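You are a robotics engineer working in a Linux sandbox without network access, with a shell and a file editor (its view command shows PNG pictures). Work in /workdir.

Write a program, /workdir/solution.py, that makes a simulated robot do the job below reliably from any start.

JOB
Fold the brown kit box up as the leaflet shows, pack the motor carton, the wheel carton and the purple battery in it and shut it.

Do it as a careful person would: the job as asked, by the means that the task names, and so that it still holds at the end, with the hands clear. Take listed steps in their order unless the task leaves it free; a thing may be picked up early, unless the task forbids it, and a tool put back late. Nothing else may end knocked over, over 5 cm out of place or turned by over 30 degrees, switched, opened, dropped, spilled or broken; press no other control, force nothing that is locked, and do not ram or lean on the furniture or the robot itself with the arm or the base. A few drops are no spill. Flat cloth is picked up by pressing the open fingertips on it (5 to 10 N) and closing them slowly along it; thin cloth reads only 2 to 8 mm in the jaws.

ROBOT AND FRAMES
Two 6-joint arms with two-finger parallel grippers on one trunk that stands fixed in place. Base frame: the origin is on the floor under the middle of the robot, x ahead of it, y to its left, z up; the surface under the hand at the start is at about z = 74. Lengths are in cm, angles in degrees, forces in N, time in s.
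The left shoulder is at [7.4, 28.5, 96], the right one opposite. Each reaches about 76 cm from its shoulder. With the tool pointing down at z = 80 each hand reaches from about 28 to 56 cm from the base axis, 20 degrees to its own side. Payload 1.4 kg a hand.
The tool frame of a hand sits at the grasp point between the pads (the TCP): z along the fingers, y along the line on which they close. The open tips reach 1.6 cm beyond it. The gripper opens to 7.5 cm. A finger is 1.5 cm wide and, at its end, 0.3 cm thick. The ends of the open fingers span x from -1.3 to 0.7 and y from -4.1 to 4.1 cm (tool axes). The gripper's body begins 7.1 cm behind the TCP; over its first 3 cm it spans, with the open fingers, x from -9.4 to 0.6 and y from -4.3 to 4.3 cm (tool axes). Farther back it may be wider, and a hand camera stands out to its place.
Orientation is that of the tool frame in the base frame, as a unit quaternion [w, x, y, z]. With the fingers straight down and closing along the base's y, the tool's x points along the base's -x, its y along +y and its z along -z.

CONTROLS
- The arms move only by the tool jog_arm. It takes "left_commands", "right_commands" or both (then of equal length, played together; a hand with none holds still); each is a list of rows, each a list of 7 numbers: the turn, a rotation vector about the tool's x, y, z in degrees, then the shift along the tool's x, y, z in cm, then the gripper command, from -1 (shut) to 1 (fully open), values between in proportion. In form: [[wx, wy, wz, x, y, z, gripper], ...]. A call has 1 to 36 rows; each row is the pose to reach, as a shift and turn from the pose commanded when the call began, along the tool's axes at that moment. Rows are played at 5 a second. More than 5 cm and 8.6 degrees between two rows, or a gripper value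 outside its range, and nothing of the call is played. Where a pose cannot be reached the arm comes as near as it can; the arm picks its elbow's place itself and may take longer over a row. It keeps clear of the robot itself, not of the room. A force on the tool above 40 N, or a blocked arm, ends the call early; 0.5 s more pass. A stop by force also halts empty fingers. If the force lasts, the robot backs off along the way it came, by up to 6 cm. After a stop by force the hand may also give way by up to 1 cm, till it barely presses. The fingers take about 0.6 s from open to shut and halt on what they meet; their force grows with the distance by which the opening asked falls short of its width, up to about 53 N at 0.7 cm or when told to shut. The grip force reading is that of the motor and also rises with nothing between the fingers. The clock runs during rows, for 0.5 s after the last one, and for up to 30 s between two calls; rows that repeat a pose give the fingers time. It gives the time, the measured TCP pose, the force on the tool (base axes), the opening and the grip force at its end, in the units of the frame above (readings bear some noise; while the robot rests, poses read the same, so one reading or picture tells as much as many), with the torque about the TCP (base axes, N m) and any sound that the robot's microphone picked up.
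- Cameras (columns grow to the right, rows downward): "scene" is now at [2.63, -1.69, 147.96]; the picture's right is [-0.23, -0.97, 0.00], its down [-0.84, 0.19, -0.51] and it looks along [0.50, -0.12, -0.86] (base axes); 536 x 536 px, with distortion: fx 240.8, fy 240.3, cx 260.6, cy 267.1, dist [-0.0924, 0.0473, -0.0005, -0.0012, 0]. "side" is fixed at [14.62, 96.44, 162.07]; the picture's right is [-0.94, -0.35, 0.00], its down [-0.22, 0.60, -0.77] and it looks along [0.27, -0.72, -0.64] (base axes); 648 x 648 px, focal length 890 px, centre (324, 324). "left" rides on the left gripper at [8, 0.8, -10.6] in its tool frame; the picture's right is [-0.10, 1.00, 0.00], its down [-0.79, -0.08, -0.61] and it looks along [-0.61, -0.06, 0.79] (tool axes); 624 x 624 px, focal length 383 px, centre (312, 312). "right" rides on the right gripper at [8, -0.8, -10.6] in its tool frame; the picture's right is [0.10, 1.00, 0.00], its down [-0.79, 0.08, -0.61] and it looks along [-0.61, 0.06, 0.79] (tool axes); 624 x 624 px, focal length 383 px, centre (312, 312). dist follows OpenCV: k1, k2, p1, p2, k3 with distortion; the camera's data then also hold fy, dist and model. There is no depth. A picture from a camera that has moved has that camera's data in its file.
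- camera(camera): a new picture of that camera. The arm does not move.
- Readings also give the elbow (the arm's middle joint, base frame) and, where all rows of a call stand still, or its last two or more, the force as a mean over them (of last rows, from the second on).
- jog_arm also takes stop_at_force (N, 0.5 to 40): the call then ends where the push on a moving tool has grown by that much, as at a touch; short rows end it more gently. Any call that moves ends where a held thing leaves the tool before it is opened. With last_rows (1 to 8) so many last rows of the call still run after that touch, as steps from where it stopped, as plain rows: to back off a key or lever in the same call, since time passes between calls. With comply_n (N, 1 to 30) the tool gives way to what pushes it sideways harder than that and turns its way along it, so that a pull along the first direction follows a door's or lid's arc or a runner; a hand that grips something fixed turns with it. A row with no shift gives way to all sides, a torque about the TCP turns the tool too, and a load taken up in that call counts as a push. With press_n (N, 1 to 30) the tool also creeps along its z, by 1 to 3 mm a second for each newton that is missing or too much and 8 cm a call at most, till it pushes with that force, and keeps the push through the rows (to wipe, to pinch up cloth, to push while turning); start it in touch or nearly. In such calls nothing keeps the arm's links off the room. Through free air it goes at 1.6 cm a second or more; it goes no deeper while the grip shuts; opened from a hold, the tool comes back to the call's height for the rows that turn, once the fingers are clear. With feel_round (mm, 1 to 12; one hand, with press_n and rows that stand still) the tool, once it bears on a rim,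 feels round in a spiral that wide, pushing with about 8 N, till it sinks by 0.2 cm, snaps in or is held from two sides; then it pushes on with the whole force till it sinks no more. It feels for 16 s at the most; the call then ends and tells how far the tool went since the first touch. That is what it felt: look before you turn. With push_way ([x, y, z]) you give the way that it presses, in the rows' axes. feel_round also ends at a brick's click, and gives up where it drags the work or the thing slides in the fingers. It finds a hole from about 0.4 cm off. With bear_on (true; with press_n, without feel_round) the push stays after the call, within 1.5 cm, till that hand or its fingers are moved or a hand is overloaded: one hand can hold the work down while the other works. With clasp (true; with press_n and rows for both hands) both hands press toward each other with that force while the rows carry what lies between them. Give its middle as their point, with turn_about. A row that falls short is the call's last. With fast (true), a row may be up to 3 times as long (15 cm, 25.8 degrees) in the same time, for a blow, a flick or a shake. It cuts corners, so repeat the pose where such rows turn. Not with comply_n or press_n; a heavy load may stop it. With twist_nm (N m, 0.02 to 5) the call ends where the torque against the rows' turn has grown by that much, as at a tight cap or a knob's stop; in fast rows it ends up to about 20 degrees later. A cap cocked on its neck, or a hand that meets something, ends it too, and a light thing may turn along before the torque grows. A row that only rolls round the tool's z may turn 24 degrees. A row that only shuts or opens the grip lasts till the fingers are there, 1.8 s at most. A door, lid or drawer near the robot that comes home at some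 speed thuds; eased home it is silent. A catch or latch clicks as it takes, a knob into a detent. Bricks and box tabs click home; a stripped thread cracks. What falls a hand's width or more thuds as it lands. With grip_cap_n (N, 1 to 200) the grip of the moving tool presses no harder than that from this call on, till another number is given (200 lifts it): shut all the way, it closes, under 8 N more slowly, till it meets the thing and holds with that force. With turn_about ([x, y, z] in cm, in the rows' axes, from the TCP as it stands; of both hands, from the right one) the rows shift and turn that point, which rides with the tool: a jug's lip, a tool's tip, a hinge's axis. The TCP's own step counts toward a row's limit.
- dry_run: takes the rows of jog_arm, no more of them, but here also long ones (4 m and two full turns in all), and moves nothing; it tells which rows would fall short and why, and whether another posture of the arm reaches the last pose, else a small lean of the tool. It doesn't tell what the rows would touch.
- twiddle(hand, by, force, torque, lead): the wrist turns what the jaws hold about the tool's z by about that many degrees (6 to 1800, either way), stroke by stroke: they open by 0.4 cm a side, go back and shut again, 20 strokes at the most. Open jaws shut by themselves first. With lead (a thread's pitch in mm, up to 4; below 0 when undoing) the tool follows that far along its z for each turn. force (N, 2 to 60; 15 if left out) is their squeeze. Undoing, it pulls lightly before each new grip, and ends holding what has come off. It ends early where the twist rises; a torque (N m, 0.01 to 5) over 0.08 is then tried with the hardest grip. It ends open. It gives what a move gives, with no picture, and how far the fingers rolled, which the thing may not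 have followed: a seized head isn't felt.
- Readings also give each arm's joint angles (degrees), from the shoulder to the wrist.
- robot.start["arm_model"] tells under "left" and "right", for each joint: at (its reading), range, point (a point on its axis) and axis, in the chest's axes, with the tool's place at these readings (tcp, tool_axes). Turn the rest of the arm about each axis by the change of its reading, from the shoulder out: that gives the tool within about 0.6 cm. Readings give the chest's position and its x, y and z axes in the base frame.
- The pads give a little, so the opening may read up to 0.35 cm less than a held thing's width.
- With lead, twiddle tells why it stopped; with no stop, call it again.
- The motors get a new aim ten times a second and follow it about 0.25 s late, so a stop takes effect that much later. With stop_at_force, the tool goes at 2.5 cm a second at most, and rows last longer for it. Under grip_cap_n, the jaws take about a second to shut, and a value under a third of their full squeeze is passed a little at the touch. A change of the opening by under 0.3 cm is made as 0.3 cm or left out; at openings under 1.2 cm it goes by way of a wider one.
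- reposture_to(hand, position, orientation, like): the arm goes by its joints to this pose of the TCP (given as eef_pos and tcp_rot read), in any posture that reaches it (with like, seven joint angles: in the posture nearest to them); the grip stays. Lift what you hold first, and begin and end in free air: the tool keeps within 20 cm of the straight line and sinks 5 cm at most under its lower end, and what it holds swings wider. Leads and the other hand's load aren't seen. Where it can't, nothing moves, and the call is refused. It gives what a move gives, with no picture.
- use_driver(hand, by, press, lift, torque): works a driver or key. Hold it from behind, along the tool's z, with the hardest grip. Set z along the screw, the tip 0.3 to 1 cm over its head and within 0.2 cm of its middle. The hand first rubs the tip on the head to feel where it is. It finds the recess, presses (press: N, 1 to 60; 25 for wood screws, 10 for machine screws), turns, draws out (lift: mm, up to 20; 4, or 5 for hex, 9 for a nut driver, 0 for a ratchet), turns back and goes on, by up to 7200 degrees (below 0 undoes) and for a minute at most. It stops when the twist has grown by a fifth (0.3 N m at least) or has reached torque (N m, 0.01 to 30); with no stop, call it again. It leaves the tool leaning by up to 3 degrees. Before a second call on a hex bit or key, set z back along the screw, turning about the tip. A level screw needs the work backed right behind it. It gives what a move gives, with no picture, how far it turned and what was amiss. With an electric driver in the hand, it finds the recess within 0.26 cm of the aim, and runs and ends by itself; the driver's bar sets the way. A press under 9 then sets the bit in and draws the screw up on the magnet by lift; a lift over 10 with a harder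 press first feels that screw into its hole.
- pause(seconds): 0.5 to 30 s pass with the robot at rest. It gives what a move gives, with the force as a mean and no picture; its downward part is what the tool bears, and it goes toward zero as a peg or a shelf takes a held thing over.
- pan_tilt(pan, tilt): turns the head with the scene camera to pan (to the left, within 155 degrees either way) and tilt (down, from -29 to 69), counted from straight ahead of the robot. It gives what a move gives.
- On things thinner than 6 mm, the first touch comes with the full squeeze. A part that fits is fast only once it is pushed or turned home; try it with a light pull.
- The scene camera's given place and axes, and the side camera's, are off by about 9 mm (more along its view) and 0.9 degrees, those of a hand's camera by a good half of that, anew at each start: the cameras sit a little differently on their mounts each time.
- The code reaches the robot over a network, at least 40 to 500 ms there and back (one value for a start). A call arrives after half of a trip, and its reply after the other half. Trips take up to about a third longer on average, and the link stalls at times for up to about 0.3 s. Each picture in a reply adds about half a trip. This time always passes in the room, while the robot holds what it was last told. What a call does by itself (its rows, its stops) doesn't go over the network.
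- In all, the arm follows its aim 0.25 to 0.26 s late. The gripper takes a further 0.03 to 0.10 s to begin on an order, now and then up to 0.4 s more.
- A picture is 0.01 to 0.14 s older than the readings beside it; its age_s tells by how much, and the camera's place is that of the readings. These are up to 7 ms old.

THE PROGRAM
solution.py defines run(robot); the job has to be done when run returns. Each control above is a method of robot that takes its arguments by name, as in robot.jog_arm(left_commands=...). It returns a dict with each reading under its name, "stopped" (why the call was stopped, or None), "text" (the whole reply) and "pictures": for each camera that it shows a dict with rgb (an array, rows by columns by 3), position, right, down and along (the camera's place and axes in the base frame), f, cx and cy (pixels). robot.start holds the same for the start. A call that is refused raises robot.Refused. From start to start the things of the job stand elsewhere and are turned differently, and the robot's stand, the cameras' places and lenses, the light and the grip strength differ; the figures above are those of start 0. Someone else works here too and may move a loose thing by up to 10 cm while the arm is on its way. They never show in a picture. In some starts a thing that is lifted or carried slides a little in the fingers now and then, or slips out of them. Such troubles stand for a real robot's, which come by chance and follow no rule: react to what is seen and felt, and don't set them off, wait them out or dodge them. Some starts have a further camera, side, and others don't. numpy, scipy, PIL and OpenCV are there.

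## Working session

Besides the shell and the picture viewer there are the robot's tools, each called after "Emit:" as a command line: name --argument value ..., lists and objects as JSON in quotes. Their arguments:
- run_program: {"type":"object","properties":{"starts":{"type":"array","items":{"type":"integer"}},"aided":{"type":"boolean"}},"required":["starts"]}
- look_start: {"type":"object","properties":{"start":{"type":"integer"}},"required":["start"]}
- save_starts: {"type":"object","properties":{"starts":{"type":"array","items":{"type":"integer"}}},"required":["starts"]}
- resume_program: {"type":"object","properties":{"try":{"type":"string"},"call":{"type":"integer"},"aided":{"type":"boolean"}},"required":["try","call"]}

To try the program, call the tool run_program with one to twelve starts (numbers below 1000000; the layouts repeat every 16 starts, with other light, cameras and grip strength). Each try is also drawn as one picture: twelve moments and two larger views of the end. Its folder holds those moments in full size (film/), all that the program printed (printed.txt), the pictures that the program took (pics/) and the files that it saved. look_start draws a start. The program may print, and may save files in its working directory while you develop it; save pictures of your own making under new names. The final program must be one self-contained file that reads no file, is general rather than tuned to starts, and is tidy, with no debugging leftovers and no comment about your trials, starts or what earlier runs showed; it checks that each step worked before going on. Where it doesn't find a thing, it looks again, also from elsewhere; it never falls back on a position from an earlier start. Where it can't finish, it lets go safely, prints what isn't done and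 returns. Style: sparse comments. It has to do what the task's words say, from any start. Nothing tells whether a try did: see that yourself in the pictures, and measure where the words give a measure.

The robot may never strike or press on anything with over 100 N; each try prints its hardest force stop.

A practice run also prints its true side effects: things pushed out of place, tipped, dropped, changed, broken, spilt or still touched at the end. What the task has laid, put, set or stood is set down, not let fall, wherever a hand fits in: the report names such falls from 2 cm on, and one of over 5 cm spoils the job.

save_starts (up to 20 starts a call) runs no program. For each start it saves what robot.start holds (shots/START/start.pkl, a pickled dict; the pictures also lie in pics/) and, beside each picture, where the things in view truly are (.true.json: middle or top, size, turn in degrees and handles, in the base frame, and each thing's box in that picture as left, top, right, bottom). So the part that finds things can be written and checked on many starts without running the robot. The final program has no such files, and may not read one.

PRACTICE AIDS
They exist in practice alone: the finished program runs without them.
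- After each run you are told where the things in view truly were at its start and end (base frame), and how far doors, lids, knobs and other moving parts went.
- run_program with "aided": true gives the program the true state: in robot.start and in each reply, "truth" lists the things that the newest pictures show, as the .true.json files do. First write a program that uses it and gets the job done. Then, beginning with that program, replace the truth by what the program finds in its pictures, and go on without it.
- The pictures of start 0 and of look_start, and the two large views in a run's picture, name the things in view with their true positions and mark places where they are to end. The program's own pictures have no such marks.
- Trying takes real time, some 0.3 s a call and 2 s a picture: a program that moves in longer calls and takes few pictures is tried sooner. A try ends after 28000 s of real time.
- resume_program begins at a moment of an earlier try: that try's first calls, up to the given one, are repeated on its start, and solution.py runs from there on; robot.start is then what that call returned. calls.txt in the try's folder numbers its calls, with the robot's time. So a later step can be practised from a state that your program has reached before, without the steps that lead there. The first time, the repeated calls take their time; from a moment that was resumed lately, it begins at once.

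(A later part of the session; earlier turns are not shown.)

```bash
cd /workdir && sed -n 1,420p dev/job.py
```

```text
OTHER = {'left': 'right', 'right': 'left'}
WORKER = {'left': 'right', 'right': 'left'}  # the hand that folds each side wall
P = {}  #DEV
SLIP = 1.15  # the fingertips travel that much farther than the card they drag
LOCKED = {'front wall': 89.5, 'wall top': 84.2, 'inner wall': 95.5, 'left side': 91, 'right side': 91, 'left front ear': 89.6, 'right front ear': 89.6}
sin, cos = lambda a: math.sin(math.radians(a)), lambda a: math.cos(math.radians(a))


class Crease:
    """A crease in the box's frame at a place along it, with the way out along the flat panel and the way it folds."""
    def __init__(s, box, name, along, length):
        parent, hinge, _ = PANELS[name]
        R, t = frames(box.angles)[parent]
        n = V(*hinge[2:], 0)
        s.o = R @ (V(hinge[0], hinge[1], CARD / 2) + abs(np.cross(n, Z)) * along) + t
        s.n, s.up, s.length, s.name = R @ n, R @ Z, length, name
        s.t = np.cross(s.n, s.up)

    def way(s, angle):
        return s.n * cos(angle) + s.up * sin(angle)

    def at(s, angle, radius=None):
        """A point on the outer face of the panel, folded that far."""
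        return s.o + s.way(angle) * (radius or s.length) - s.way(angle + 90) * CARD / 2


def leaning(hand, degrees, out=0):
    """The fingers lean away from the other hand and close across the box."""
    return tool(V(math.tan(math.radians(out)), -SIDE[hand] * math.tan(math.radians(degrees)), -1), SIDE[hand] * Y)


def drag(body, box, goal):
    """Slides the blank under a fingertip of each hand, a limited way towards the goal."""
    table = body.table
    middle = lambda place: V(*Box(*place).at(0, 7.4, 0)[:2], place[2])
    here, way = middle(box.place), middle(goal) - middle(box.place)
    way[2] = (way[2] + 180) % 360 - 180
    way[2] = np.clip(way[2], -36, 36)
    span = np.abs(np.array([(12, 20), (8, 26.5)]) @ [abs(cos(here[2] + way[2])), abs(sin(here[2] + way[2]))]).max()
    if span > 21:
        way[0] = np.clip(table.things[abs(table.things[:, 1] - here[1]) < 14, 0].min(initial=80) - 30, table.edge + 8, 42) - here[0]
    way[:2] *= min(1, 12 / max(np.linalg.norm(way[:2]), 1))
    stages = [Box(*(m[:2] - rot(Z, m[2])[:2, 1] * 7.4), m[2]) for m in (here + way * t for t in np.linspace(0, SLIP, 5))]
    spots = [(u, v) for u in (-4, 0, 4) for v in (-6, 0, 6, 12, 18, 24)]
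    spots += [(u, v) for u in (-11.5, 11.5) for v in (-4, 4) if abs(box.place[2]) > 45]
    choices = {}
    for h in HANDS:
        R = tool(V(0.15, -0.3 * SIDE[h], -1), -X)
        tracks = [[Aim(b.at(*spot, CARD), R) for b in stages] for spot in spots]
        choices[h] = [t for t in tracks if all(a.p[0] > table.edge + 2 and body.arm[h].free(body.arm[h].reachable(a, 7)) for a in t[::2])]
    merit = lambda pair: min(24, *(a.p[1] - b.p[1] for a, b in zip(*pair))) + 0.2 * min(20, *(body.arm[h].room(a) for h, t in zip(HANDS, pair) for a in t[::4]))
    pair = max(itertools.product(*choices.values()), key=merit, default=None)
    if pair is None:
        raise Trouble('the blank is out of reach')
    paths = {}
    for h, track in zip(HANDS, pair):
        a, b = track[0], track[-1]
        pull = 7 * (0.5 * (b.p - a.p) / max(np.linalg.norm(b.p - a.p), 1) - Z)
        paths[h] = [a.shifted(7 * Z), a, a.but(F=-7 * Z), *(t.but(F=pull) for t in track), b.but(F=pull), b.but(F=-7 * Z), b, b.shifted(4 * Z)]
    body.swing(**{h: p[0] for h, p in paths.items()})
    body.go(**{h: p[1:-2] for h, p in paths.items()}, step=1)
    box.move(*(box.place + (stages[-1].place - box.place) / SLIP))
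    state(body, box, 'dragged', *HANDS)  #DEV
    body.go(**{h: p[-2:] for h, p in paths.items()}, step=1)


def holder(box, hand, u, v, lean=40, turn=0, gap=4.0):
    """The aim that sets a hand on the card and presses it down lightly."""
    return box.aim((u, v, CARD), rot(Z, turn) @ leaning(hand, lean), gap, -9 * Z, V(0.6, 0, 1.6))


def push(body, hand, aims, hold, press=18, **options):
    """One hand goes through the aims while the other holds the card down against it; both end with a light load."""
    held = [hold.but(F=-press * Z - a.F * (0.6, 0.6, 0)) for a in aims[:-1]]
    body.go(**{hand: aims, OTHER[hand]: held + [hold]}, **options)


def land(body, hand, aims, hold):
    """Brings one hand down through the aims and sets the other on the card."""
    body.swing(**{hand: aims[0].eased(5 * Z), OTHER[hand]: hold.eased(5 * Z)})
    body.go(**{hand: aims, OTHER[hand]: [hold.eased(), hold]}, step=1.2)


def leave(body, rise=6):
    body.go(**{h: [a.aim.eased(), a.aim.eased(rise * Z)] for h, a in body.arm.items()}, step=1.5)


def start_far_side(body, box, along=2.9):
    """Starts the far wall's crease by pushing on the edge of its back ear: bent up, the ear is a lever."""
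    c, gap = Crease(box, 'right side', 8.33, 4.55), 5.0
    R = rot(c.t, -8) @ leaning('left', 32)
    pad = V(0.6, np.sign(R[:, 1] @ c.n) * gap / 2, 1.6)

    def aim(wall, ear, inward, across, below=0.0):
        edge = c.at(wall) + along * (Y * cos(ear) + c.way(wall + 90) * sin(ear))
        return box.aim(edge - below * Z, R, gap, c.way(wall + 90) * across - c.way(wall) * inward, pad)
    hold = holder(box, 'right', -6.5, 7.3 + along, 35, -40)
    out = box.R @ c.n
    beside = aim(0, 0, 0, -2).shifted(0.6 * out)
    engage = [aim(0, 0, 4, -4)] + [aim(0, 0, 8, -5)] * 3 + [aim(0, 0, 8, -1)]
    land(body, 'left', [beside.eased(Z), beside], hold)
    state(body, box, 'landed', 'left')  #DEV
    if box.angles['right back ear'] < 12:
        push(body, 'left', engage + [aim(3, 7, 7, 1), aim(8, 24, 6, 2), aim(10, 50, 5, 2), aim(10, 50, 0, 0).shifted(Z)], hold, step=0.7)
        state(body, box, 'ear', 'left')  #DEV
        body.go(left=[aim(10, 50, 0, 0).shifted(2 * out + Z), beside.eased(Z + 0.3 * out), beside], step=1.2)
        state(body, box, 'again', 'left')  #DEV
    sweep = [aim(wall, ear, 9.5, 2.2, 0.5) for wall, ear in ((6, 20), (12, 32), (20, 42), (30, 45), (45, 45), (45, 45))]
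    push(body, 'left', engage + sweep + [aim(35, 45, 0, 0).shifted(out)], hold, step=0.6)
    state(body, box, 'start', 'left')  #DEV
    body.go(left=aim(25, 45, 0, 0).shifted(2.5 * out), right=[hold.eased(), hold.eased(V(0, -3, 3))])
    leave(body)
    box.angles.update({'right side': 16, 'right back ear': 18})


def raise_side(body, box, side):
    """Sweeps a started side wall up with a pad against its edge, far enough to be gripped."""
    hand, name = WORKER[side], side + ' side'
    s = SIDE[hand]
    c = Crease(box, name, 2.5 * s, 4.8)
    first = box.angles[name]
    depth = min(c.at(first)[2], 1.3)

    def aim(a):
        gap = np.interp(a, (20, 45, 70), (6, 3.2, 2.4))
        R = rot(c.t, -4 if s > 0 else -12) @ leaning(hand, 32, np.interp(a, (20, 60), (8, 16)) if s > 0 else 0)
        slope = min(np.interp(a - first, (0, 12), (-25 if first < 16 else -5, 14)), 90 - a)
        force = c.way(180 - slope) * np.interp(a, (25, 50, 90, 110), (8, 6.5, 6.5, 7.5))
        return box.aim(c.at(a) - Z * np.interp(a, (40, 90), (depth, 1.3)), R, gap, force, V(0.6, np.sign(R[:, 1] @ c.n) * gap / 2, 1.6))
    hold = holder(box, OTHER[hand], -5 * s, -2.2 * s, 38, -25 if s > 0 else -5)
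    beside = aim(first).eased(0.7 * box.R @ c.n)
    land(body, hand, [beside.shifted(Z), beside], hold)
    angles = np.r_[first, first, np.arange(first, 45, 4), np.arange(50, 111, 10), 110, 110]
    push(body, hand, [aim(a) for a in angles] + [aim(95).eased()], hold, step=0.9)
    state(body, box, 'sweep', hand)  #DEV
    body.go(**{hand: [aim(a).eased() for a in (80, 65, 50)]})
    leave(body)
    box.angles[name] = 50


def wall_grip(box, side, angle, v=7.9, lean=22, tilt=0.0, hand='left'):
    """A hand shut on a side wall, with the floor tilted up about the near crease."""
    wall, near = Crease(box, side + ' side', v, 4.8), Crease(box, 'left side', v, 4.8)
    foot = near.o + rot(wall.t, tilt) @ (wall.o - near.o)
    return box.aim(foot + wall.way(angle) * 2.3, rot(wall.t, angle - 90) @ leaning(hand, lean), 0, -2 * Z, V(0.6, 0, 1.6))


def take_wall(body, box, side, angle, hand='left', **where):
    """The jaws come down astride a leaning wall and draw it upright; only under a force limit do they follow it that far."""
    grip, now = wall_grip(box, side, angle, hand=hand, **where), box.angles[side + ' side']
    out, low = 4.8 * cos(now), max(4.8 * sin(now) - 2.5, 0.6)
    around = grip.eased(box.R @ V(-SIDE[side] * (out / 2 - 2.3 * cos(angle) - 0.1), 0, low - 2.3)).but(gap=abs(out) + 3.5)
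    body.swing(**{OTHER[hand]: overlook(box, OTHER[hand]).shifted(0, -9 * SIDE[hand], 0)})
    body.swing(**{hand: around.shifted(7 * Z)})
    body.go(**{hand: around}, step=1)
    body.go(**{hand: around.but(gap=abs(out) + 1)}, rows=2)
    body.go(**{hand: grip}, hold=3, grip_cap_n=50)
    body.go(**{hand: grip}, grip_cap_n=200)
    state(body, box, 'pinched', hand)  #DEV
    if not pinching(body, hand):
        raise Trouble(f'the {side} side was missed')
    return grip


def set_crease(body, seconds=30):
    """A crease that is held shut for a while springs back less."""
    body.call('pause', seconds=seconds)


def bend_side(body, box, side):
    """Bends a side wall far over with the wrist, so that it springs back to upright. The box is turned as the wrist needs it."""
    hand, top = WORKER[side], 152 + 2 * SIDE[side]
    arm, where = body.arm[hand], dict(hand=hand, v=2.5 * SIDE[hand], lean=10 if hand == 'left' else 41)

    def roll(change):
        b = box.moved(*(box.place + change))
        grips = (wall_grip(b, side, a, **where).but(F=-4 * Z) for a in np.arange(top - 64, top + 1, 4))
        fits = not change.any() or body.table.gap(b.place, (-14, -19), (10, 34)) > 0 and b.place[0] > body.table.edge + 7
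        return list(itertools.takewhile(lambda grip: arm.free(grip, 3), grips)) if fits else []
    changes = [V(x, 0, yaw) for x, yaw in itertools.product((0, -2, 2, 4), (0, -4, -8, -12, -16, 5))]
    over = max(map(roll, sorted(changes, key=lambda c: abs(c) @ (1, 0, 0.4))), key=len)
    upright = take_wall(body, box, side, 88, **where)
    body.go(**{hand: [upright, *over]}, hold=2)
    state(body, box, f'over {top - 68 + 4 * len(over):.0f}', hand)  #DEV
    set_crease(body)
    state(body, box, 'held', hand)  #DEV
    body.go(**{hand: [*over[::-1], upright]})
    let_go(body, hand, 3.5)
    box.angles.update({side + ' side': 88, side + ' front ear': -15, side + ' back ear': -15 if side == 'left' else -4})


def tow(body, box, goal):
    """Moves the box by its far wall."""
    where = dict(v=2.5, lean=15)
    take_wall(body, box, 'right', 88, **where)
    beyond = goal + np.clip(goal - box.place, -0.4, 0.4)
    body.go(left=[wall_grip(b, 'right', 88, **where) for b in box.way_to(beyond)], hold=2)
    box.move(*goal)
    let_go(body, 'left')


def let_go(body, hand, gap=3.0):
    aim = body.arm[hand].aim.eased()
    body.go(**{hand: [aim, aim.but(gap=gap), aim.but(gap=gap), aim.but(gap=gap).shifted(-6 * aim.R[:, 2])]}, rows=2)


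def pinching(body, hand):
    return 0.1 < body.arm[hand].gap < 0.5


def start_near_side(body, box, tilt=70):
    """Holds the near wall on the table and swings the rest of the blank up about its crease."""
    hold = box.aim((-10.9, -3, CARD), leaning('right', 20, np.interp(box.place[0], (34.5, 37), (5, 12))), 0, -15 * Z, V(0.6, 0, 1.6))
    take_wall(body, box, 'right', 90)
    body.swing(right=hold.eased(5 * Z))
    body.go(right=[hold.eased(), hold.but(F=-9 * Z)], step=1.2)
    swing = [wall_grip(box, 'right', 90 + t / 3, tilt=t).eased() for t in np.linspace(0, tilt, 8)]
    body.go(left=swing, right=hold, hold=4)
    state(body, box, 'tilted', *HANDS)  #DEV
    body.go(left=swing[:2:-1], right=hold)
    body.go(right=[hold.eased(), hold.eased(V(-2, -3, 5))], step=1.2)
    body.go(left=swing[2::-1])
    state(body, box, 'down', *HANDS)  #DEV
    let_go(body, 'left')
    box.angles['left side'] = 28


def swing_ear(body, box, name, top=168):
    """Swings an ear in over the floor with a shut hand, well past square so that it stays there."""
    hand = 'right' if 'front' in name else 'left'
    first = box.angles[name]
    c = Crease(box, name, 0, 4.2)
    c.o = c.o + c.t * (2.0 - c.o[2]) / c.t[2]
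    R = leaning(hand, 31)

    def aim(a, push=1.5, clear=0.0, radius=4.2):
        towards = c.way(a + 90)
        reach = max((R @ V(x, y, 0)) @ towards for x in (0.6, -1.6) for y in (0.6, -0.6))
        return box.aim(c.at(a, radius) - towards * (reach + clear), R, 0, towards * push, V(0, 0, 1.6))
    beside = aim(first, 0, 2.0)
    body.swing(**{hand: beside.shifted(7 * Z)})
    body.go(**{hand: beside}, step=1.2)
    body.go(**{hand: [aim(a) for a in np.r_[np.arange(first, top, 12), top, top, top]]}, step=1.2)
    state(body, box, 'ear', hand)  #DEV
    back = [aim(a, push, radius=radius) for a, push, radius in ((150, 1, 3.6), (125, 0.6, 3.2), (100, 0, 3.1), (75, 0, 3.1))]
    body.go(**{hand: back + [back[-1].shifted(7 * Z)]}, step=1.5)
    box.angles[name] = 90


def flatten(body, box, name):
    """Presses the front or back wall down on the table, since the ears pass only just above it."""
    hand, c = 'right' if 'front' in name else 'left', Crease(box, name, 0, 4.2)
    down = [box.aim(c.at(a) + CARD * Z, tool(V(0.3, -0.2 * SIDE[hand], -1), -X)) for a in np.linspace(box.angles[name], 0, 3)]
    body.swing(**{hand: down[0].shifted(8 * Z)})
    body.go(**{hand: down + [down[-1].but(F=-11 * Z)] * 6 + [down[-1], down[-1].shifted(8 * Z)]}, step=1.2)
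    box.angles[name] = 0


def fold_front_ear(body, box, side):
    if box.angles['front wall'] > 8 or box.tries['fold front ear ' + side] > 1:
        flatten(body, box, 'front wall')
    take_wall(body, box, side, 82, v=5.5, lean=32)
    swing_ear(body, box.folded({side + ' side': 82}), side + ' front ear')
    body.go(left=wall_grip(box, side, 94, v=5.5, lean=32), hold=2)
    let_go(body, 'left')
    box.angles.update({side + ' side': 88, side + ' front ear': 90})


def start_front(body, box, tilt=38):
    """Holds the front wall on the table and swings the rest of the box up about its crease."""
    hold = box.aim((2, -12.0, CARD), leaning('right', 36, 6), 0, -13 * Z, V(0.6, 0, 1.6))
    grip = take_wall(body, box, 'right', 90, v=5.5, lean=36)
    body.swing(right=hold.eased(8 * Z))
    body.go(right=[hold.eased(), hold.but(F=-9 * Z)], step=1.2)
    swing = [grip.eased().about(box.at(0, -8.65, 0), box.R @ X, t) for t in np.linspace(0, tilt, 6)]
    body.go(left=swing, right=hold, hold=3)
    state(body, box, 'tilted', *HANDS)  #DEV
    body.go(left=swing[:2:-1], right=hold)
    body.go(right=[hold.eased(), hold.eased(V(0, -5, 8))], step=1.2)
    body.go(left=swing[2::-1] + [grip])
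    state(body, box, 'down', *HANDS)  #DEV
    let_go(body, 'left')
    box.angles['front wall'] = 18


def on_flap(box, wall, top, inner, radius, force=0.0, slope=None, room=None, lean=20):
    """The right hand's inner fingertip on the inner wall; with room, the outer one stands that far from the front wall."""
    c = Crease(box.folded({'front wall': wall, 'wall top': top}), 'inner wall', 0, 4.45)
    front, total = Crease(box, 'front wall', 0, 4.8), wall + top + inner
    R = rot(X, lean) @ tool(V(0.04, 0, -1), -X)
    across = R[:, 1] * np.sign(R[1, 1])
    facing = inner + max(80 - total, 0)
    tip = c.at(inner) - (4.45 - radius) * c.way(facing)
    normal = front.way(wall + 90)
    gap = 0.0 if room is None else np.clip(((tip - front.at(wall)) @ normal + room) / (across @ normal), 0, OPEN)
    along = c.way(facing + 90) if slope is None else Y * cos(slope) + Z * sin(slope)
    return box.aim(tip, R, gap, along * force, V(-0.2, np.sign(R[1, 1]) * (gap / 2 + 0.3 * (total < 160)), 1.6))


def roll_front(body, box):
    """Pushes the front wall upright, rolls the inner wall over the ears, and squeezes the two till the tabs click."""
    wall, top, inner = (box.angles[n] for n in ('front wall', 'wall top', 'inner wall'))
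    hold = holder(box, 'left', 0, 3, 38, 0)
    beside = on_flap(box, wall, top, inner, 2.7).shifted(-2 * box.R @ Y)
    land(body, 'right', [beside.eased(2 * Z), beside], hold)
    up = [on_flap(box, a, top + 3, inner + 3, 2.3, 3, room=np.interp(a, (35, 85), (0, 5)) if a > 35 else None) for a in np.arange(wall, 86, 10)]
    over = [on_flap(box, 91, a, 8, 2.2, 4.5, -a * 1.05, 4.6 - a / 25) for a in (10, 25, 40, 55) if a > top]
    down = [on_flap(box, 91, *row) for row in (
        (70, 9, 2.3, 5.5, -72, 1.8), (85, 10, 2.4, 6.5, -80, 0.9), (92, 22, 2.6, 7, -80, 0.3), (94, 32, 2.8, 7, -75, 0.1, 15),
        (96, 42, 3.3, 6, -70, 0, 8), (96, 52, 4.2, 5, -70, 0, 3))]
    push(body, 'right', up + over + down + down[-1:] * 2, hold, step=0.6)
    sink_fingers(body, box, (2.8, 4), (3.3, 12), (3.8, 16))
    seat_tabs(body, box, 0.5)
    leave(body)


def astride(box, height, gap=0.0):
    return box.aim((0, -8.3, height), tool(V(0.04, 0, -1), -X), gap, V(0, 0, 0), V(-0.2, 0, 1.6))


def sink_fingers(body, box, *stages):
    """Works the inner fingertip down past the inner wall's edge, with wider jaws and a harder push at each stage."""
    for gap, force in stages:
        body.go(right=astride(box, 0.5, gap).shifted((gap / 2 - 0.5) * box.R @ Y).but(F=-force * Z), rows=3, hold=2)
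        state(body, box, 'low', 'right')  #DEV
        if box.local(body.arm['right'].place())[2] < 1.15:
            break


def seat_tabs(body, box, height):
    """Squeezes the doubled wall and strokes it downward with a light grip, till both tabs have clicked."""
    arm = body.arm['right']
    for _ in range(5):
        body.go(right=astride(box, height), rows=4, hold=3)
        state(body, box, 'shut', 'right')  #DEV
        if arm.gap > 1.3:
            height = 0.5
            sink_fingers(body, box, (3.3, 14), (3.8, 18))
            continue
        arm.aim.gap = arm.gap
        body.go(right=astride(box, 0.5, arm.gap).but(F=-14 * Z), hold=5)
        state(body, box, 'seat', 'right')  #DEV
        if body.clicks >= 2 or arm.gap < 0.5:
            break
        height = 3.0
        body.go(right=[astride(box, 0.5, 1.6), astride(box, height, 1.6)], rows=2)
    height = box.local(arm.place())[2]
    body.go(right=[astride(box, height, arm.aim.gap), astride(box, height, OPEN), astride(box, 11, OPEN)], rows=3)
    box.angles.update(LOCKED)


def lock_front(body, box):
    body.swing(right=astride(box, 9, 4))
    body.go(right=astride(box, 3.2, 3), step=1.2)
    seat_tabs(body, box, 3.2)


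def box_grip(box):
    return box.aim((1, -8.3, 1.2), tool(V(0.36, 0, -1), -X), 0, -3 * Z, V(-0.2, 0, 1.6))


def slide(body, box, *goal):
    """Moves the box that the right hand holds over the table; the goal may include a tilt."""
    path = [box_grip(b) for b in box.way_to(goal)]
    box.move(*goal)
    body.go(right=path, hold=2)


@contextlib.contextmanager
def holding(body, box, goal=None):
    """The right hand shuts on the doubled front wall and moves the box to the goal. Whatever happens then, it sets the box down again."""
    grip = box_grip(box)
    body.swing(right=grip.eased(7 * Z).but(gap=4))
    body.go(right=grip.eased().but(gap=4), step=1.2)
    body.go(right=grip, hold=4, grip_cap_n=200)
    state(body, box, 'taken', 'right')  #DEV
    if not 0.55 < body.arm['right'].gap < 1.35 or np.linalg.norm(body.arm['right'].place() - grip.p) > 2.5:
        raise Trouble('the front wall was missed')
    try:
        if goal is not None:
            slide(body, box, *goal)
        yield
    except Trouble:
        body.recover(['left'])
        body.arm['right'].aim = body.arm['right'].aim.but(gap=0)
        raise
    finally:
        if box.tilt:
            slide(body, box, *box.place)
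        let_go(body, 'right', 4)


def move_box(body, box, goal):
    with holding(body, box, goal):
        pass


def lid_place(body, box):
    return body.table.spot(box, 39, 10, 13.5, (-12, -14), (14, 34))


def fold_back_ears(body, box):
    with holding(body, box, lid_place(body, box)):
        flatten(body, box, 'back wall')
        for side in HANDS:
            if box.angles[side + ' back ear'] < 84:
                swing_ear(body, box, side + ' back ear')


def flap_grip(box, angles, slant=38):
    """The left hand shut on the lid's flap, from its free edge."""
    box = box.folded(angles)
    c = Crease(box, 'lid flap', 0, 3.95)
    way = c.way(box.angles['lid flap'])
    return box.aim(c.o + 1.3 * way, tool(X * sin(slant) - way * cos(slant), -X), 0, (0, 0, 0), V(-0.2, 0, 1.6))


def slope(box):
```

```bash
cd /workdir && sed -n 420,620p dev/job.py
```

```text
def slope(box):
    return box.angles['back wall'] + box.angles['lid']


def take_flap(body, box):
    """Tips the box forward as far as it takes to get the lid off the table, and shuts the left hand on the flap."""
    if slope(box) + box.angles['lid flap'] < 28:
        slide(body, box, *box.place, 33 - slope(box) - box.angles['lid flap'])
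    first = flap_grip(box, {'back wall': box.angles['back wall'] - box.tilt / 12})
    body.swing(left=first.shifted(-5 * first.R[:, 2] + 6 * Z).but(gap=OPEN))
    body.go(left=[first.shifted(-5 * first.R[:, 2]).but(gap=OPEN), first.but(gap=OPEN)], step=1.2)
    body.go(left=first, rows=5, hold=3)
    state(body, box, 'pinched', *HANDS)  #DEV
    if not pinching(body, 'left'):
        raise Trouble('the flap was missed')


def lead_flap(body, box, path, **options):
    """Both hands go through rows of tilt, back wall, lid and flap angles and a pull."""
    boxes = [box.moved(*box.place, row[0]) for row in path]
    pulls = [flap_grip(b, dict(zip(('back wall', 'lid', 'lid flap'), row[1:4]))).but(F=b.R @ V(0, -1, 3) * row[4]) for b, row in zip(boxes, path)]
    body.go(left=pulls, right=[box_grip(b) for b in boxes], **options)
    box.move(*box.place, path[-1][0])


def raise_back(body, box):
    with holding(body, box, lid_place(body, box)):
        take_flap(body, box)
        rows = (0.6, 16, 9, 0, 0), (0.25, 30, 18, 0, 0), (0, 42, 26, 0, 0), (0, 58, 30, -5, 0.5), (0, 78, 34, -14, 1)
        lead_flap(body, box, [(box.tilt * share, *row) for share, *row in rows], hold=2)
        state(body, box, 'up', *HANDS)  #DEV
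        lead_flap(body, box, [(0, 56, 28, 0, 0), (0, 38, 10, 0, 0)])
        let_go(body, 'left', 5)
    box.angles.update({'back wall': 36, 'lid': 4, 'lid flap': 0})


def fold_flap(body, box, top=124):
    with holding(body, box, lid_place(body, box)):
        take_flap(body, box)
        lead_flap(body, box, [(0, 33, 5, a, 0) for a in np.linspace(box.angles['lid flap'], top, 11)], hold=2)
        set_crease(body, 15)
        state(body, box, 'flap', *HANDS)  #DEV
        lead_flap(body, box, [(0, 33, 5, a, 0) for a in np.linspace(top, 76, 4)])
        let_go(body, 'left', 4)
    box.angles.update({'back wall': 35, 'lid': 4, 'lid flap': 73})


def wing_grip(box, side, angle, slant, least=0, gap=0.0, clear=0.0):
    """The left hand's outer pad on a wing of the lid, from the wing's upper end. The jaws are rolled by the least angle or more."""
    c, up = Crease(box, side + ' lid wing', 26, 3.95), frames(box.angles)['lid'][0] @ Y
    way = c.way(max(angle, least))
    R = tool(-up * cos(slant) - way * sin(slant), -way)
    pad = V(0.6, -np.sign(R[:, 1] @ c.way(angle + 90)) * gap / 2, 1.6)
    return box.aim(c.o + 2.2 * c.way(angle) - clear * c.way(angle + 90), R, gap, (0, 0, 0), pad)


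def wing_roll(arm, box, side, top=112):
    """The merit of the best roll of a wing that is in reach, the way of the open jaws to it, and the grips along the roll."""
    now, best, room = box.angles[side + ' lid wing'], (0, [], []), 3 + 3 * box.tries[f'fold wing {side}']
    for skip, slant in itertools.product((0, 15, 30, 45), (14, 4, 28, 40, -6)):
        first = now + skip
        around = wing_grip(box, side, now, slant, first, 6, 3 * cos(skip))
        approach = [around.shifted(-4.5 * around.R[:, 2]), around]
        if top - skip / 4 > best[0] + 2 and all(arm.free(aim, room) for aim in approach):
            angles = np.linspace(first, top, 10)
            grips = list(itertools.takewhile(lambda grip: arm.free(grip, 5), (wing_grip(box, side, a, slant) for a in angles)))
            if grips and angles[len(grips) - 1] - skip / 4 > best[0]:
                approach += [wing_grip(box, side, a, slant, first, 3) for a in np.linspace(now, first, 3)]
                best = angles[len(grips) - 1] - skip / 4, approach, grips
    return best


def wing_place(body, box, side):
    """The place and tilt of the box at which the left wrist can roll that wing; None if it stands about as well."""
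    table = body.table
    merit = lambda b: wing_roll(body.arm['left'], b, side)[0] - abs(b.place - box.place) @ (0.5, 0.2, 0.25) - b.tilt / 4
    places = [box.moved(*p, max(steep - slope(box), 0)) for *p, steep in itertools.product((*range(35, 44, 3), box.place[0]), (6, 10), (0, 9, 18), (38, 50))]
    places = [b for b in places if table.gap(b.place, (-10, -10), (10, 10)) > 0 and b.place[0] > table.edge + 9 and b.outline()[:, 0].min() > STAND[0] + 1.5]
    if not places:
        raise Trouble('there is no room to turn the box')
    best = max(places, key=merit)
    print('wing place', side, V(*best.place, best.tilt, merit(best), merit(box)).round())  #DEV
    return V(*best.place, best.tilt) if merit(best) > merit(box) + 3 else None


def fold_wing(body, box, side):
    """Shuts the left hand on a wing and rolls the wrist."""
    with holding(body, box, wing_place(body, box, side)):
        _, approach, grips = wing_roll(body.arm['left'], box, side)
        if not grips:
            raise Trouble(f'the {side} wing is out of reach')
        body.swing(left=approach[0])
        body.go(left=approach[1:], step=1.2)
        body.go(left=grips[0], hold=3, grip_cap_n=50)
        body.go(left=grips[0], grip_cap_n=200)
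        state(body, box, f'pinched {len(grips)}', 'left')  #DEV
        if not pinching(body, 'left'):
            raise Trouble(f'the {side} wing was missed')
        body.go(left=grips, right=box_grip(box).but(F=-10 * Z), hold=2)
        set_crease(body, 10)
        state(body, box, 'wing', *HANDS)  #DEV
        body.go(left=grips[::-1][:6])
        let_go(body, 'left', 4)
    box.angles[side + ' lid wing'] = 56


def press_wing(body, box, side):
    """One fingertip pins the lid to the table, and the shutting jaws draw the other over the wing and press it flat."""
    inward = X * SIDE[side]

    def aim(gap, down=0.0, share=0.0, pin=3.6):
        lean = np.interp(gap, (1.8, 3.0, 5, OPEN), (14, 28, 29, 11))
        R = tool(-inward * sin(lean) - Z * cos(lean), Y)
        lid, place = frames({n: box.angles[n] * share for n in ('back wall', 'lid')})['lid']
        force = down * (np.interp(gap, (2, 3.5, 5, 6.5), (0, 0.15, 0.15, 0)) * inward - Z)
        return box.aim(lid @ (V(0, 22.5, CARD) - pin * inward) + place, R, gap, force, V(0, np.sign(R[:, 1] @ inward) * gap / 2, 1.6))
    wide = max(2.9 + 3.95 * cos(box.angles[side + ' lid wing']), 3.6)
    with holding(body, box, lid_place(body, box)):
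        body.swing(left=aim(OPEN, 0, 1, wide).shifted(8 * Z))
        hover = [aim(OPEN, 0, share, pin).shifted(0.7 * Z) for share, pin in ((1, wide), (0.5, wide), (0, wide), (0, 3.3))]
        body.go(left=hover, step=1.2, hold=2)
        body.go(left=[aim(OPEN), aim(OPEN, 14)], hold=1)
        state(body, box, 'pinned', 'left')  #DEV
        over = [aim(gap, 22) for gap in np.arange(7, 1.7, -0.4)]
        body.go(left=over + over[-1:] * 5 + [aim(1.8, 12)])
        state(body, box, 'pressed', 'left')  #DEV
        body.go(left=[aim(gap, 10) for gap in (3, 4, 5, 6, OPEN)] + [aim(OPEN), aim(OPEN).shifted(9 * Z)])
    box.angles.update({side + ' lid wing': 96, 'back wall': 1, 'lid': 1})


def on_lid(box, back, lid, radius, force=0.0, ahead=0.0):
    """The left hand's shut fingertips on the outside of the lid."""
    c = Crease(box.folded({'back wall': back}), 'lid', 0, radius)
    lean = np.interp(box.tilt + back + lid, (50, 70, 100, 180), (58, 61, 50, 25)) + box.tilt
    R = rot(X, -lean) @ tool(V(0.5, 0, -1), -X)
    return box.aim(c.at(lid) - 0.3 * c.way(lid + 90), R, 0, force * c.way(lid + 90) - ahead * Y, V(-0.2, 0, 1.6))


def round_lid(box, aim):
    """The left hand drawn back from the lid, and from there raised upright above it."""
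    back = aim.eased(rot(Z, box.place[2]) @ V(0, 7, 2))
    return back, back.shifted(10 * Z).but(R=tool(V(0.2, -0.4, -1), -X))


def shoehorn(box, lean):
    """The right hand astride the front wall: the outer finger is a stop for the box, the back of the inner one leads the flap in."""
    R, gap = rot(X, lean) @ tool(V(0.3, 0, -1), -X), 1.22 + lean / 40
    return box.aim((1, -8.9, 4.2), R, gap, Y, V(-0.2, -np.sign(R[1, 1]) * gap / 2, 1.6))


def shut_lid(body, box):
    """Pushes the lid over from behind, by short moves so as to notice a jam. The shoehorn is steepened once the flap has met it."""
    back, lid = box.angles['back wall'], box.angles['lid']
    height = lambda: box.local(body.arm['left'].place())[2]
    horn = shoehorn(box, 35)
    body.swing(right=horn.eased(box.R @ V(0, -3, 6)))
    body.go(right=[horn.eased(box.R @ V(0, -1, 0.5)), horn.eased()], step=1)
    behind = on_lid(box, back - 10, lid, 14)
    body.swing(left=round_lid(box, behind)[1])
    body.go(left=[round_lid(box, behind)[0], behind])
    # The wings clear the ears only while the lid is nearly straight, so the back wall goes up first, pushed at its top.
    up = (back + 6, lid + 6, 13.5, 1), (50, 18, 12, 1), (55, 14, 6, 2), (60, 10, 1.5, 3.5), (74, 10, 0.8, 4), (90, 10, 0.8, 5.5)
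    for row in up: body.go(left=on_lid(box, *row), right=horn, step=1.2); state(body, box, f'up {row}', 'left')
    for a, r in ((25, 2.5), (42, 3.6), (52, 5.2), (58, 6.5)): body.go(left=on_lid(box, 90, a, r, 4, 2), step=0.7); state(body, box, f'down {a}', 'left')
    clear = bool(height() < 10.1)
    for lean, angle, force in ((35, 65, 4), (27, 72, 7), (19, 77, 10), (19, 81, 14), (13, 82, 19)) * clear:
        horn = shoehorn(box, lean)
        body.go(left=on_lid(box, 90, angle, 6.5, force, 1.5), right=horn, rows=3, hold=2)
        state(body, box, f'lean {lean} {force}', *HANDS)  #DEV
        if height() < 6.5:
            return press_lid(body, box, horn)
    body.go(left=[on_lid(box, *row) for row in ((90, 60, 6.5), (90, 28, 6.5), (70, 20, 9), (45, 10, 13))])
    body.go(left=list(round_lid(box, body.arm['left'].aim)), right=horn.eased(-8 * horn.R[:, 2]))
    box.angles.update({'back wall': 50, 'lid': 38} if clear else {'back wall': 29, 'lid': 16})
    raise Trouble('the lid jammed')


def press_lid(body, box, horn):
    """Draws the shoehorn out from under the lightly held lid, and only then presses the lid home."""
    for angle, force, pull in (80, 6, 3.5), (78, 3, 6), (74, 2, 9):
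        body.go(left=on_lid(box, 90, angle, 6.5, force), right=horn.eased(-pull * horn.R[:, 2]), rows=6, hold=2)
        state(body, box, 'drawn', *HANDS)  #DEV
        if box.local(body.arm['right'].place())[2] > 6:
            break
    body.go(left=on_lid(box, 90, 90, 6.5, 12), hold=3)
    state(body, box, 'pressed', *HANDS)  #DEV
    leave(body, 10)
    box.angles.update({'back wall': 88, 'lid': 93, 'lid flap': 86})
```

```bash
cd /workdir && cat dev/main.py dev/pack.py dev/mock.py
```

```text
def shut(box):
    return slope(box) > 172 and box.angles['back wall'] > 80


def tray_place(body, box):
    """Where the blank should lie for the next fold, with room for the hands; None if it lies well."""
    near, far = box.angles['left side'], box.angles['right side']
    room = (-14, -20 if min(near, far) < 72 else -22.5), (np.interp(far, (35, 50, 75), (17, 15.5, 13.2)), 34)
    return body.table.spot(box, 38.5, 12, 8 if far < 72 and near < 12 else 13.5, *room)


def tray_step(body, box):
    """The next step while the front wall is not rolled over."""
    A, goal = box.angles, tray_place(body, box)
    if goal is not None:
        return tow if A['right side'] > 72 else drag, goal
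    for side, start in (('right', start_far_side), ('left', start_near_side)):
        if A[side + ' side'] < 12:
            return start,
        if A[side + ' side'] < 86 - 3 * box.tries['bend side ' + side] and A[side + ' front ear'] < 45:
            return raise_side if A[side + ' side'] < 36 else bend_side, side
    for side in HANDS:
        if A[side + ' front ear'] < 83 - 3 * box.tries['fold front ear ' + side]:
            return fold_front_ear, side
    return (start_front,) if A['front wall'] < 10 else (roll_front,)


def lid_step(body, box):
    """The next step till the lid is ready to be shut."""
    A = box.angles
    if min(A['left back ear'], A['right back ear']) < (84 if box.tries['fold back ears'] < 3 and A['back wall'] < 15 else 78):
        return fold_back_ears,
    for side in HANDS:
        if A[side + ' lid wing'] < 42:
            return (raise_back,) if slope(box) < 25 or A['lid flap'] > 30 else (fold_wing, side)
    for side in HANDS:
        if A[side + ' lid wing'] < 89.5:
            return press_wing, side
    if slope(box) < 25:
        return raise_back,
    if A['lid flap'] < 58:
        return fold_flap,


def packing_step(body, box, items):
    goal = body.table.spot(box, 38, 7, 11, (-12, -14), (14, 30))
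    if goal is not None:
        return move_box, goal
    for item in items:
        if not item.packed(box):
            return pack, item, items
    return shut_lid,


def next_step(body, box, items):
    if box.angles['inner wall'] < 85:
        return tray_step(body, box)
    if body.clicks < 2 and box.tries['lock front'] < 2:
        return lock_front,
    if not shut(box):
        return lid_step(body, box) or packing_step(body, box, items)


def work(body):
    box = survey(body)
    items = [Item(name) for name in ITEMS]
    proceed(body, box, items)


def proceed(body, box, items):
    while step := next_step(body, box, items):
        action, *arguments = step
        name = ' '.join([action.__name__.replace('_', ' ')] + [str(a) for a in arguments if isinstance(a, (str, Item))])
        box.tries[name] += 1
        box.shoves = box.shoves + 1 if action in (drag, tow, move_box) else 0
        if box.tries[name] > (20 if box.shoves else 8 if action is start_far_side else 5):
            raise Trouble(f'could not {name}')
        if begin_step(body, box, name, arguments, items): return  #DEV
        before, trouble = dict(box.angles), False
        try:
            action(body, box, *arguments)
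        except Trouble as why:
            print(f'{name}: {why}')
            body.recover()
            box.move(*box.place)
            trouble = True
        views = look(body, box, before, trouble)
        if box.angles['lid flap'] > 45 and not shut(box):
            for item in items:
                if not item.sight(views, body.table) and box.tries['pack ' + item.name] < 3:
                    item.foot = None


SPOTS = {'motor carton': (3.8, 0.8), 'wheel carton': (-3.4, 3.2), 'purple battery': (-3.4, -2.8)}


def item_grip(point, heading, tilt, gap, side=0.0):
    """The jaws about a thing on the surface at that point, with the fingers pointing along the heading and down."""
    ahead = rot(Z, heading) @ X
    return Aim(point + 1.15 * Z, rot(ahead, side) @ tool(ahead * sin(tilt) - Z * cos(tilt), -ahead), gap, at=V(-0.2, 0, 1.0))


def crowding(grip, obstacles):
    """How many of the points lie where the fingers go."""
    x, y, z = ((obstacles - grip.tcp) @ grip.R).T
    return ((z < 1.9) & (x < 1.1) & (x > 0.93 * z - 3.2) & (abs(abs(y) - grip.gap / 2 - 0.25) < 0.7)).sum()


def choose_grip(arm, item, obstacles):
    """The grip on the thing that is in reach, least crowded and least askew, and the width that it shuts on."""
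    options = []
    for quarter, tilt, side, spare in itertools.product(range(4), (22, 29, 36), (0, 9, -9, 18, -18), (2.4, 1.2)):
        width = item.size[1 - quarter % 2]
        grip = item_grip(item.foot, item.yaw + 90 * quarter, tilt, min(width + spare, OPEN), side)
        room = min(arm.room(grip), arm.room(grip.shifted(8 * Z)))
        cost = abs(side) / 9 + (tilt - 22) / 14 + 0.2 * width + 2 * (width > 5.5) - spare + max(12 - room, 0) / 3
        cost += 2 * min(crowding(grip, obstacles), 3) + 5 * (not arm.free(grip)) + 0.5 * (np.linalg.norm(rotvec(arm.aim.R.T @ grip.R)) > 25)
        options.append((cost, len(options), grip, width))
    return min(options)[2:]


def choose_spot(box, item, width, others):
    """The free place in the box that is nearest to the one meant for the thing."""
    half, taken = V(width, item.size[:2].sum() - width) / 2, box.local(others)[:, :2]
    shifts = np.array(list(itertools.product(np.arange(-10, 10.1, 0.5), repeat=2)))
    spots = [p for p in SPOTS[item.name] + shifts if (abs(p - (0, 0.4)) + half < (7.3, 6.1)).all()]
    cost = lambda p: (abs(taken - p) < half + (1.5, 0.7)).all(1).sum() + 0.1 * np.linalg.norm(p - SPOTS[item.name])
    return box.at(*min(spots, key=cost), CARD)


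def find(body, box, item):
    """Looks over the table from several places till the thing shows."""
    for x, y, heading in (33, -27, 0), (30, -30, -35), (41, -22, 10), (30, -8, 20), (*box.at(0, -12, 0)[:2], 80):
        ahead = rot(Z, heading) @ X
        body.swing(right=Aim((x, y, TABLE + 22), tool(0.25 * ahead - Z, -ahead), OPEN))
        if item.sight([body.view('right'), body.view('scene')], body.table):
            return
    raise Trouble(f'the {item} was not found')


def approach(body, box, item, others):
    """Brings the right hand over the thing till it is seen to lie where the fingers will go down."""
    arm, walls, fill = body.arm['right'], box.outline(), 0
    for _ in range(6):
        if item.foot is None:
            find(body, box, item)
        grip, width = choose_grip(arm, item, np.vstack([walls[walls[:, 2] > TABLE + 1.2], others]))
        above = grip.shifted(-3 * grip.R[:, 2] + 5 * Z)
        if fill > 0.3 and np.linalg.norm(arm.aim.tcp - above.tcp) < 2.5 and np.linalg.norm(rotvec(arm.aim.R.T @ above.R)) < 25:
            return grip, width
        body.swing(right=above.but(gap=OPEN))
        fill = item.sight([body.view('right')], body.table)
        if not fill:
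            item.foot = None
    raise Trouble(f'the {item} could not be made out')


def pack(body, box, item, items):
    arm = body.arm['right']
    others = np.vstack([np.zeros((0, 3))] + [other.top() for other in items if other is not item and other.foot is not None])
    grip, width = approach(body, box, item, others)
    if item.packed(box):
        return
    item.laid, held = False, grip.but(gap=0)
    holds = lambda: abs(arm.gap - width + 0.1) < 0.7
    body.go(right=[grip.shifted(4 * Z), grip], step=1.2, hold=1)
    body.go(right=held, hold=6, grip_cap_n=30)
    state(body, box, f'gripped {width}', 'right')  #DEV
    spot = choose_spot(box, item, width, others)
    down = item_grip(spot, box.place[2] + 90, 24, 0)
    try:
        for aims, options in (held.shifted(7 * Z), {}), (down.shifted(7.5 * Z), {'by_joints': True}), ([down.shifted(Z), down.but(F=-3 * Z)], {'step': 0.8}):
            if holds():
                body.go(right=aims, hold=2, **options)
    except Trouble:
        if holds():
            body.go(right=[arm.aim.but(gap=0).shifted(2 * Z), held.shifted(7 * Z), held], hold=2)
        raise
    state(body, box, 'set', 'right')  #DEV
    if not holds():
        raise Trouble(f'the {item} is not in the fingers')
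    free = down.but(gap=min(width + 1.4, OPEN))
    body.go(right=[down, free, free, free.shifted(4 * Z), free.shifted(8 * Z)], rows=2, grip_cap_n=200)
    item.foot, item.yaw, item.laid = spot, box.place[2] + 90 * (width == item.size[1]), True
import sys, json, glob, os, runpy, pickle
sys.path.insert(0,'/workdir/dev')
from kin import *
import coll
class Mock:
    body=None
    class Refused(Exception): pass
    def __init__(s, n):
        s.start=pickle.load(open(f'/workdir/shots/{n}/start.pkl','rb'))
        T={}
        for f in glob.glob(f'/workdir/shots/{n}/pics/*.true.json'):
            for t in json.load(open(f))['things']: T[t['name']]=t
        if len(sys.argv)>4: T['brown kit box']['centre'][:2]=map(float,sys.argv[2:4]); T['brown kit box']['yaw']=float(sys.argv[4])
        s.start['truth']=list(T.values()); s.trace=[]; s.near={}
        t=T['blue parts tray']; g=np.array([(a,b,0) for a in np.arange(-5.75,6,.5) for b in np.arange(-12,12.1,.5)])@rot(Z,t['yaw']).T+t['centre']
        far=[67,66,61,60.5,54,70,66,59.5,49,51,58,58.5,62,52,70,68][n%16]
        s.table=dict(edge=[26,27,26.5,22,22,31,30,22,22,22,22,22.3,22,22,29.5,24.5][n%16],end=[-50,-41,-43,-50,-41,-48,-44,-53,-48,-39,-54,-45,-50,-50,-44,-50][n%16],foot=np.where(abs(np.arange(-62,66,.5)-13)<22,far,999.),things=np.vstack([g[:,:2],[(far,y) for y in range(-8,36)]]))
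        s.items=[T[k]['centre'] for k in ('motor carton','wheel carton','purple battery')]
        s.cur=dict(s.start,text='clock: 0'); s.P={h:(np.array(s.start[h+'_eef_pos']),quat_R(s.start[h+'_tcp_rot'])) for h in HANDS}
    def resume(s, body, T):
        s.cur['truth']=[t for t in T.values() if 'name' in t]
        for h,a in body.arm.items(): s.P[h]=fk(h,a.sent); s.put(h,*fk(h,a.q))
    def put(s,h,p,R): s.cur[h+'_eef_pos']=list(p); s.cur[h+'_tcp_rot']=R_quat(R)
    def reposture_to(s,hand,position,orientation):
        s.P[hand]=np.array(position),quat_R(orientation); s.put(hand,*s.P[hand]); return dict(s.cur)
    def jog_arm(s, left_commands=None, right_commands=None, **kw):
        if 'part' not in sys._getframe(3).f_locals: return dict(s.cur)
        part=sys._getframe(3).f_locals['part']; hands=sys._getframe(3).f_locals['hands']; body=sys._getframe(3).f_locals['s']
        f=sys._getframe(3); 
        while f.f_code.co_name in ('play','go','swing','<lambda>','push','land','leave'): f=f.f_back
        for row in part:
            Q={h:(row[hands.index(h)][0],row[hands.index(h)][2]) if h in hands else (body.arm[h].sent,body.arm[h].aim) for h in HANDS}
            A={h:ik(h,Q[h][1].tcp,Q[h][1].R) for h in HANDS}; g={h:Q[h][1].gap for h in HANDS}
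            v=[coll.apart(A['left'],A['right'],*g.values()),coll.apart(Q['left'][0],Q['right'][0],*g.values()),min(min(coll.plate(h,A[h],g[h]),coll.plate(h,Q[h][0],g[h])) for h in HANDS),min(coll.floor(h,A[h],g[h]) for h in HANDS),min(body.arm[h].room(Q[h][1]) for h in HANDS),0,coll.items(A['right'],g['right'],s.items) if f.f_code.co_name not in ('pack','approach') else 9]
            k=f"""{f.f_globals['D'].step}/{f.f_code.co_name}:{f.f_lineno}:{f.f_locals.get("side",f.f_locals.get("name",""))}"""; s.near[k]=np.minimum(s.near.get(k,99),v)
        off=np.max([abs(r[0]-body.arm[h].joints(r[2])) for row in part for h,r in zip(hands,row)],0); s.near[k][5]=min(s.near[k][5],-max(np.linalg.norm(rotvec(fk(h,r[0])[1].T@fk(h,body.arm[h].joints(r[2]))[1])) for h,r in zip(hands,part[-1])))
        if os.environ.get('OFF') and off.max()>9: print(sys._getframe(1).f_globals['D'].calls+1,k,off.round(0),np.max([np.linalg.norm(fk(h,r[0])[0]-fk(h,body.arm[h].joints(r[2]))[0]) for row in part for h,r in zip(hands,row)]).round(1))
        for row in part: s.trace.append({h:(dict(vars(row[hands.index(h)][2])) if h in hands else dict(vars(body.arm[h].aim))) for h in HANDS})
        for h,rows in (('left',left_commands),('right',right_commands)):
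            if rows is None: continue
            assert 1<=len(rows)<=36
            p0,R0=s.P[h]; pp,Rp=p0,R0
            for row in rows:
                R=R0@turned(row[:3]); p=p0+R0@row[3:6]
                k=3 if kw.get('fast') else 1
                assert np.linalg.norm(p-pp)<=5*k and np.linalg.norm(rotvec(R.T@Rp))<=8.6*k, ('row too long',np.linalg.norm(p-pp),np.linalg.norm(rotvec(R.T@Rp)))
                pp,Rp=p,R
            s.P[h]=(p,R); s.put(h,*fk(h,body.arm[h].joints(part[-1][hands.index(h)][2]))); s.cur[h+'_finger_gap']=(rows[-1][6]+1)*3.75 or (f.f_locals['width'] if f.f_code.co_name=='pack' else 0.9 if h=='right' and (f.f_code.co_name=='holding' or s.cur[h+'_finger_gap']==0.9) else 0.2)
        if f.f_code.co_name=='shut_lid' and 'left' in hands and part[-1][hands.index('left')][2].F[2]<-9: s.put('left',*fk('left',body.arm['left'].joints(part[-1][hands.index('left')][2].shifted(-1.5*Z))))
        s.cur['clock']+=len(part)*0.2+0.7
        if f.f_code.co_name=='seat_tabs': body.clicks=2
        return dict(s.cur)
    def camera(s,camera):
        pic=dict(s.start['pictures'][camera]); pic['rgb']=pic['rgb'][:16,:16]
        if camera in HANDS: pic['position']=s.cur[camera+'_eef_pos']+quat_R(s.cur[camera+'_tcp_rot'])@V(7.96,.78*SIDE[camera],-10.67)
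        return dict(text='',pictures={camera:pic},truth=s.cur['truth'])
    def pause(s,seconds): return s.cur
    def pan_tilt(s,**k): return s.cur
if __name__=='__main__':
    os.makedirs(d:=f'/workdir/tmp/mock{sys.argv[1]}',exist_ok=True); os.chdir(d)
    m=Mock(int(sys.argv[1])); runpy.run_path(os.environ.get('SOL','/workdir/solution.py'))['run'](m); pickle.dump(m.trace,open('trace.pkl','wb'))
    bad=[l for l in open('out.txt') if 'FAILED' in l or 'cannot' in l or 'missed' in l or 'no room' in l or 'out of' in l][:3]
    print(bad or 'mock ok', round(m.cur['clock']))
    for k,v in m.near.items():
        if (v<(2,1.5,1,0.5,4,-18,0.5)).any(): print('  near',k,'arms/sent/plate/table/joint/endlag/items',v.round(1))
```

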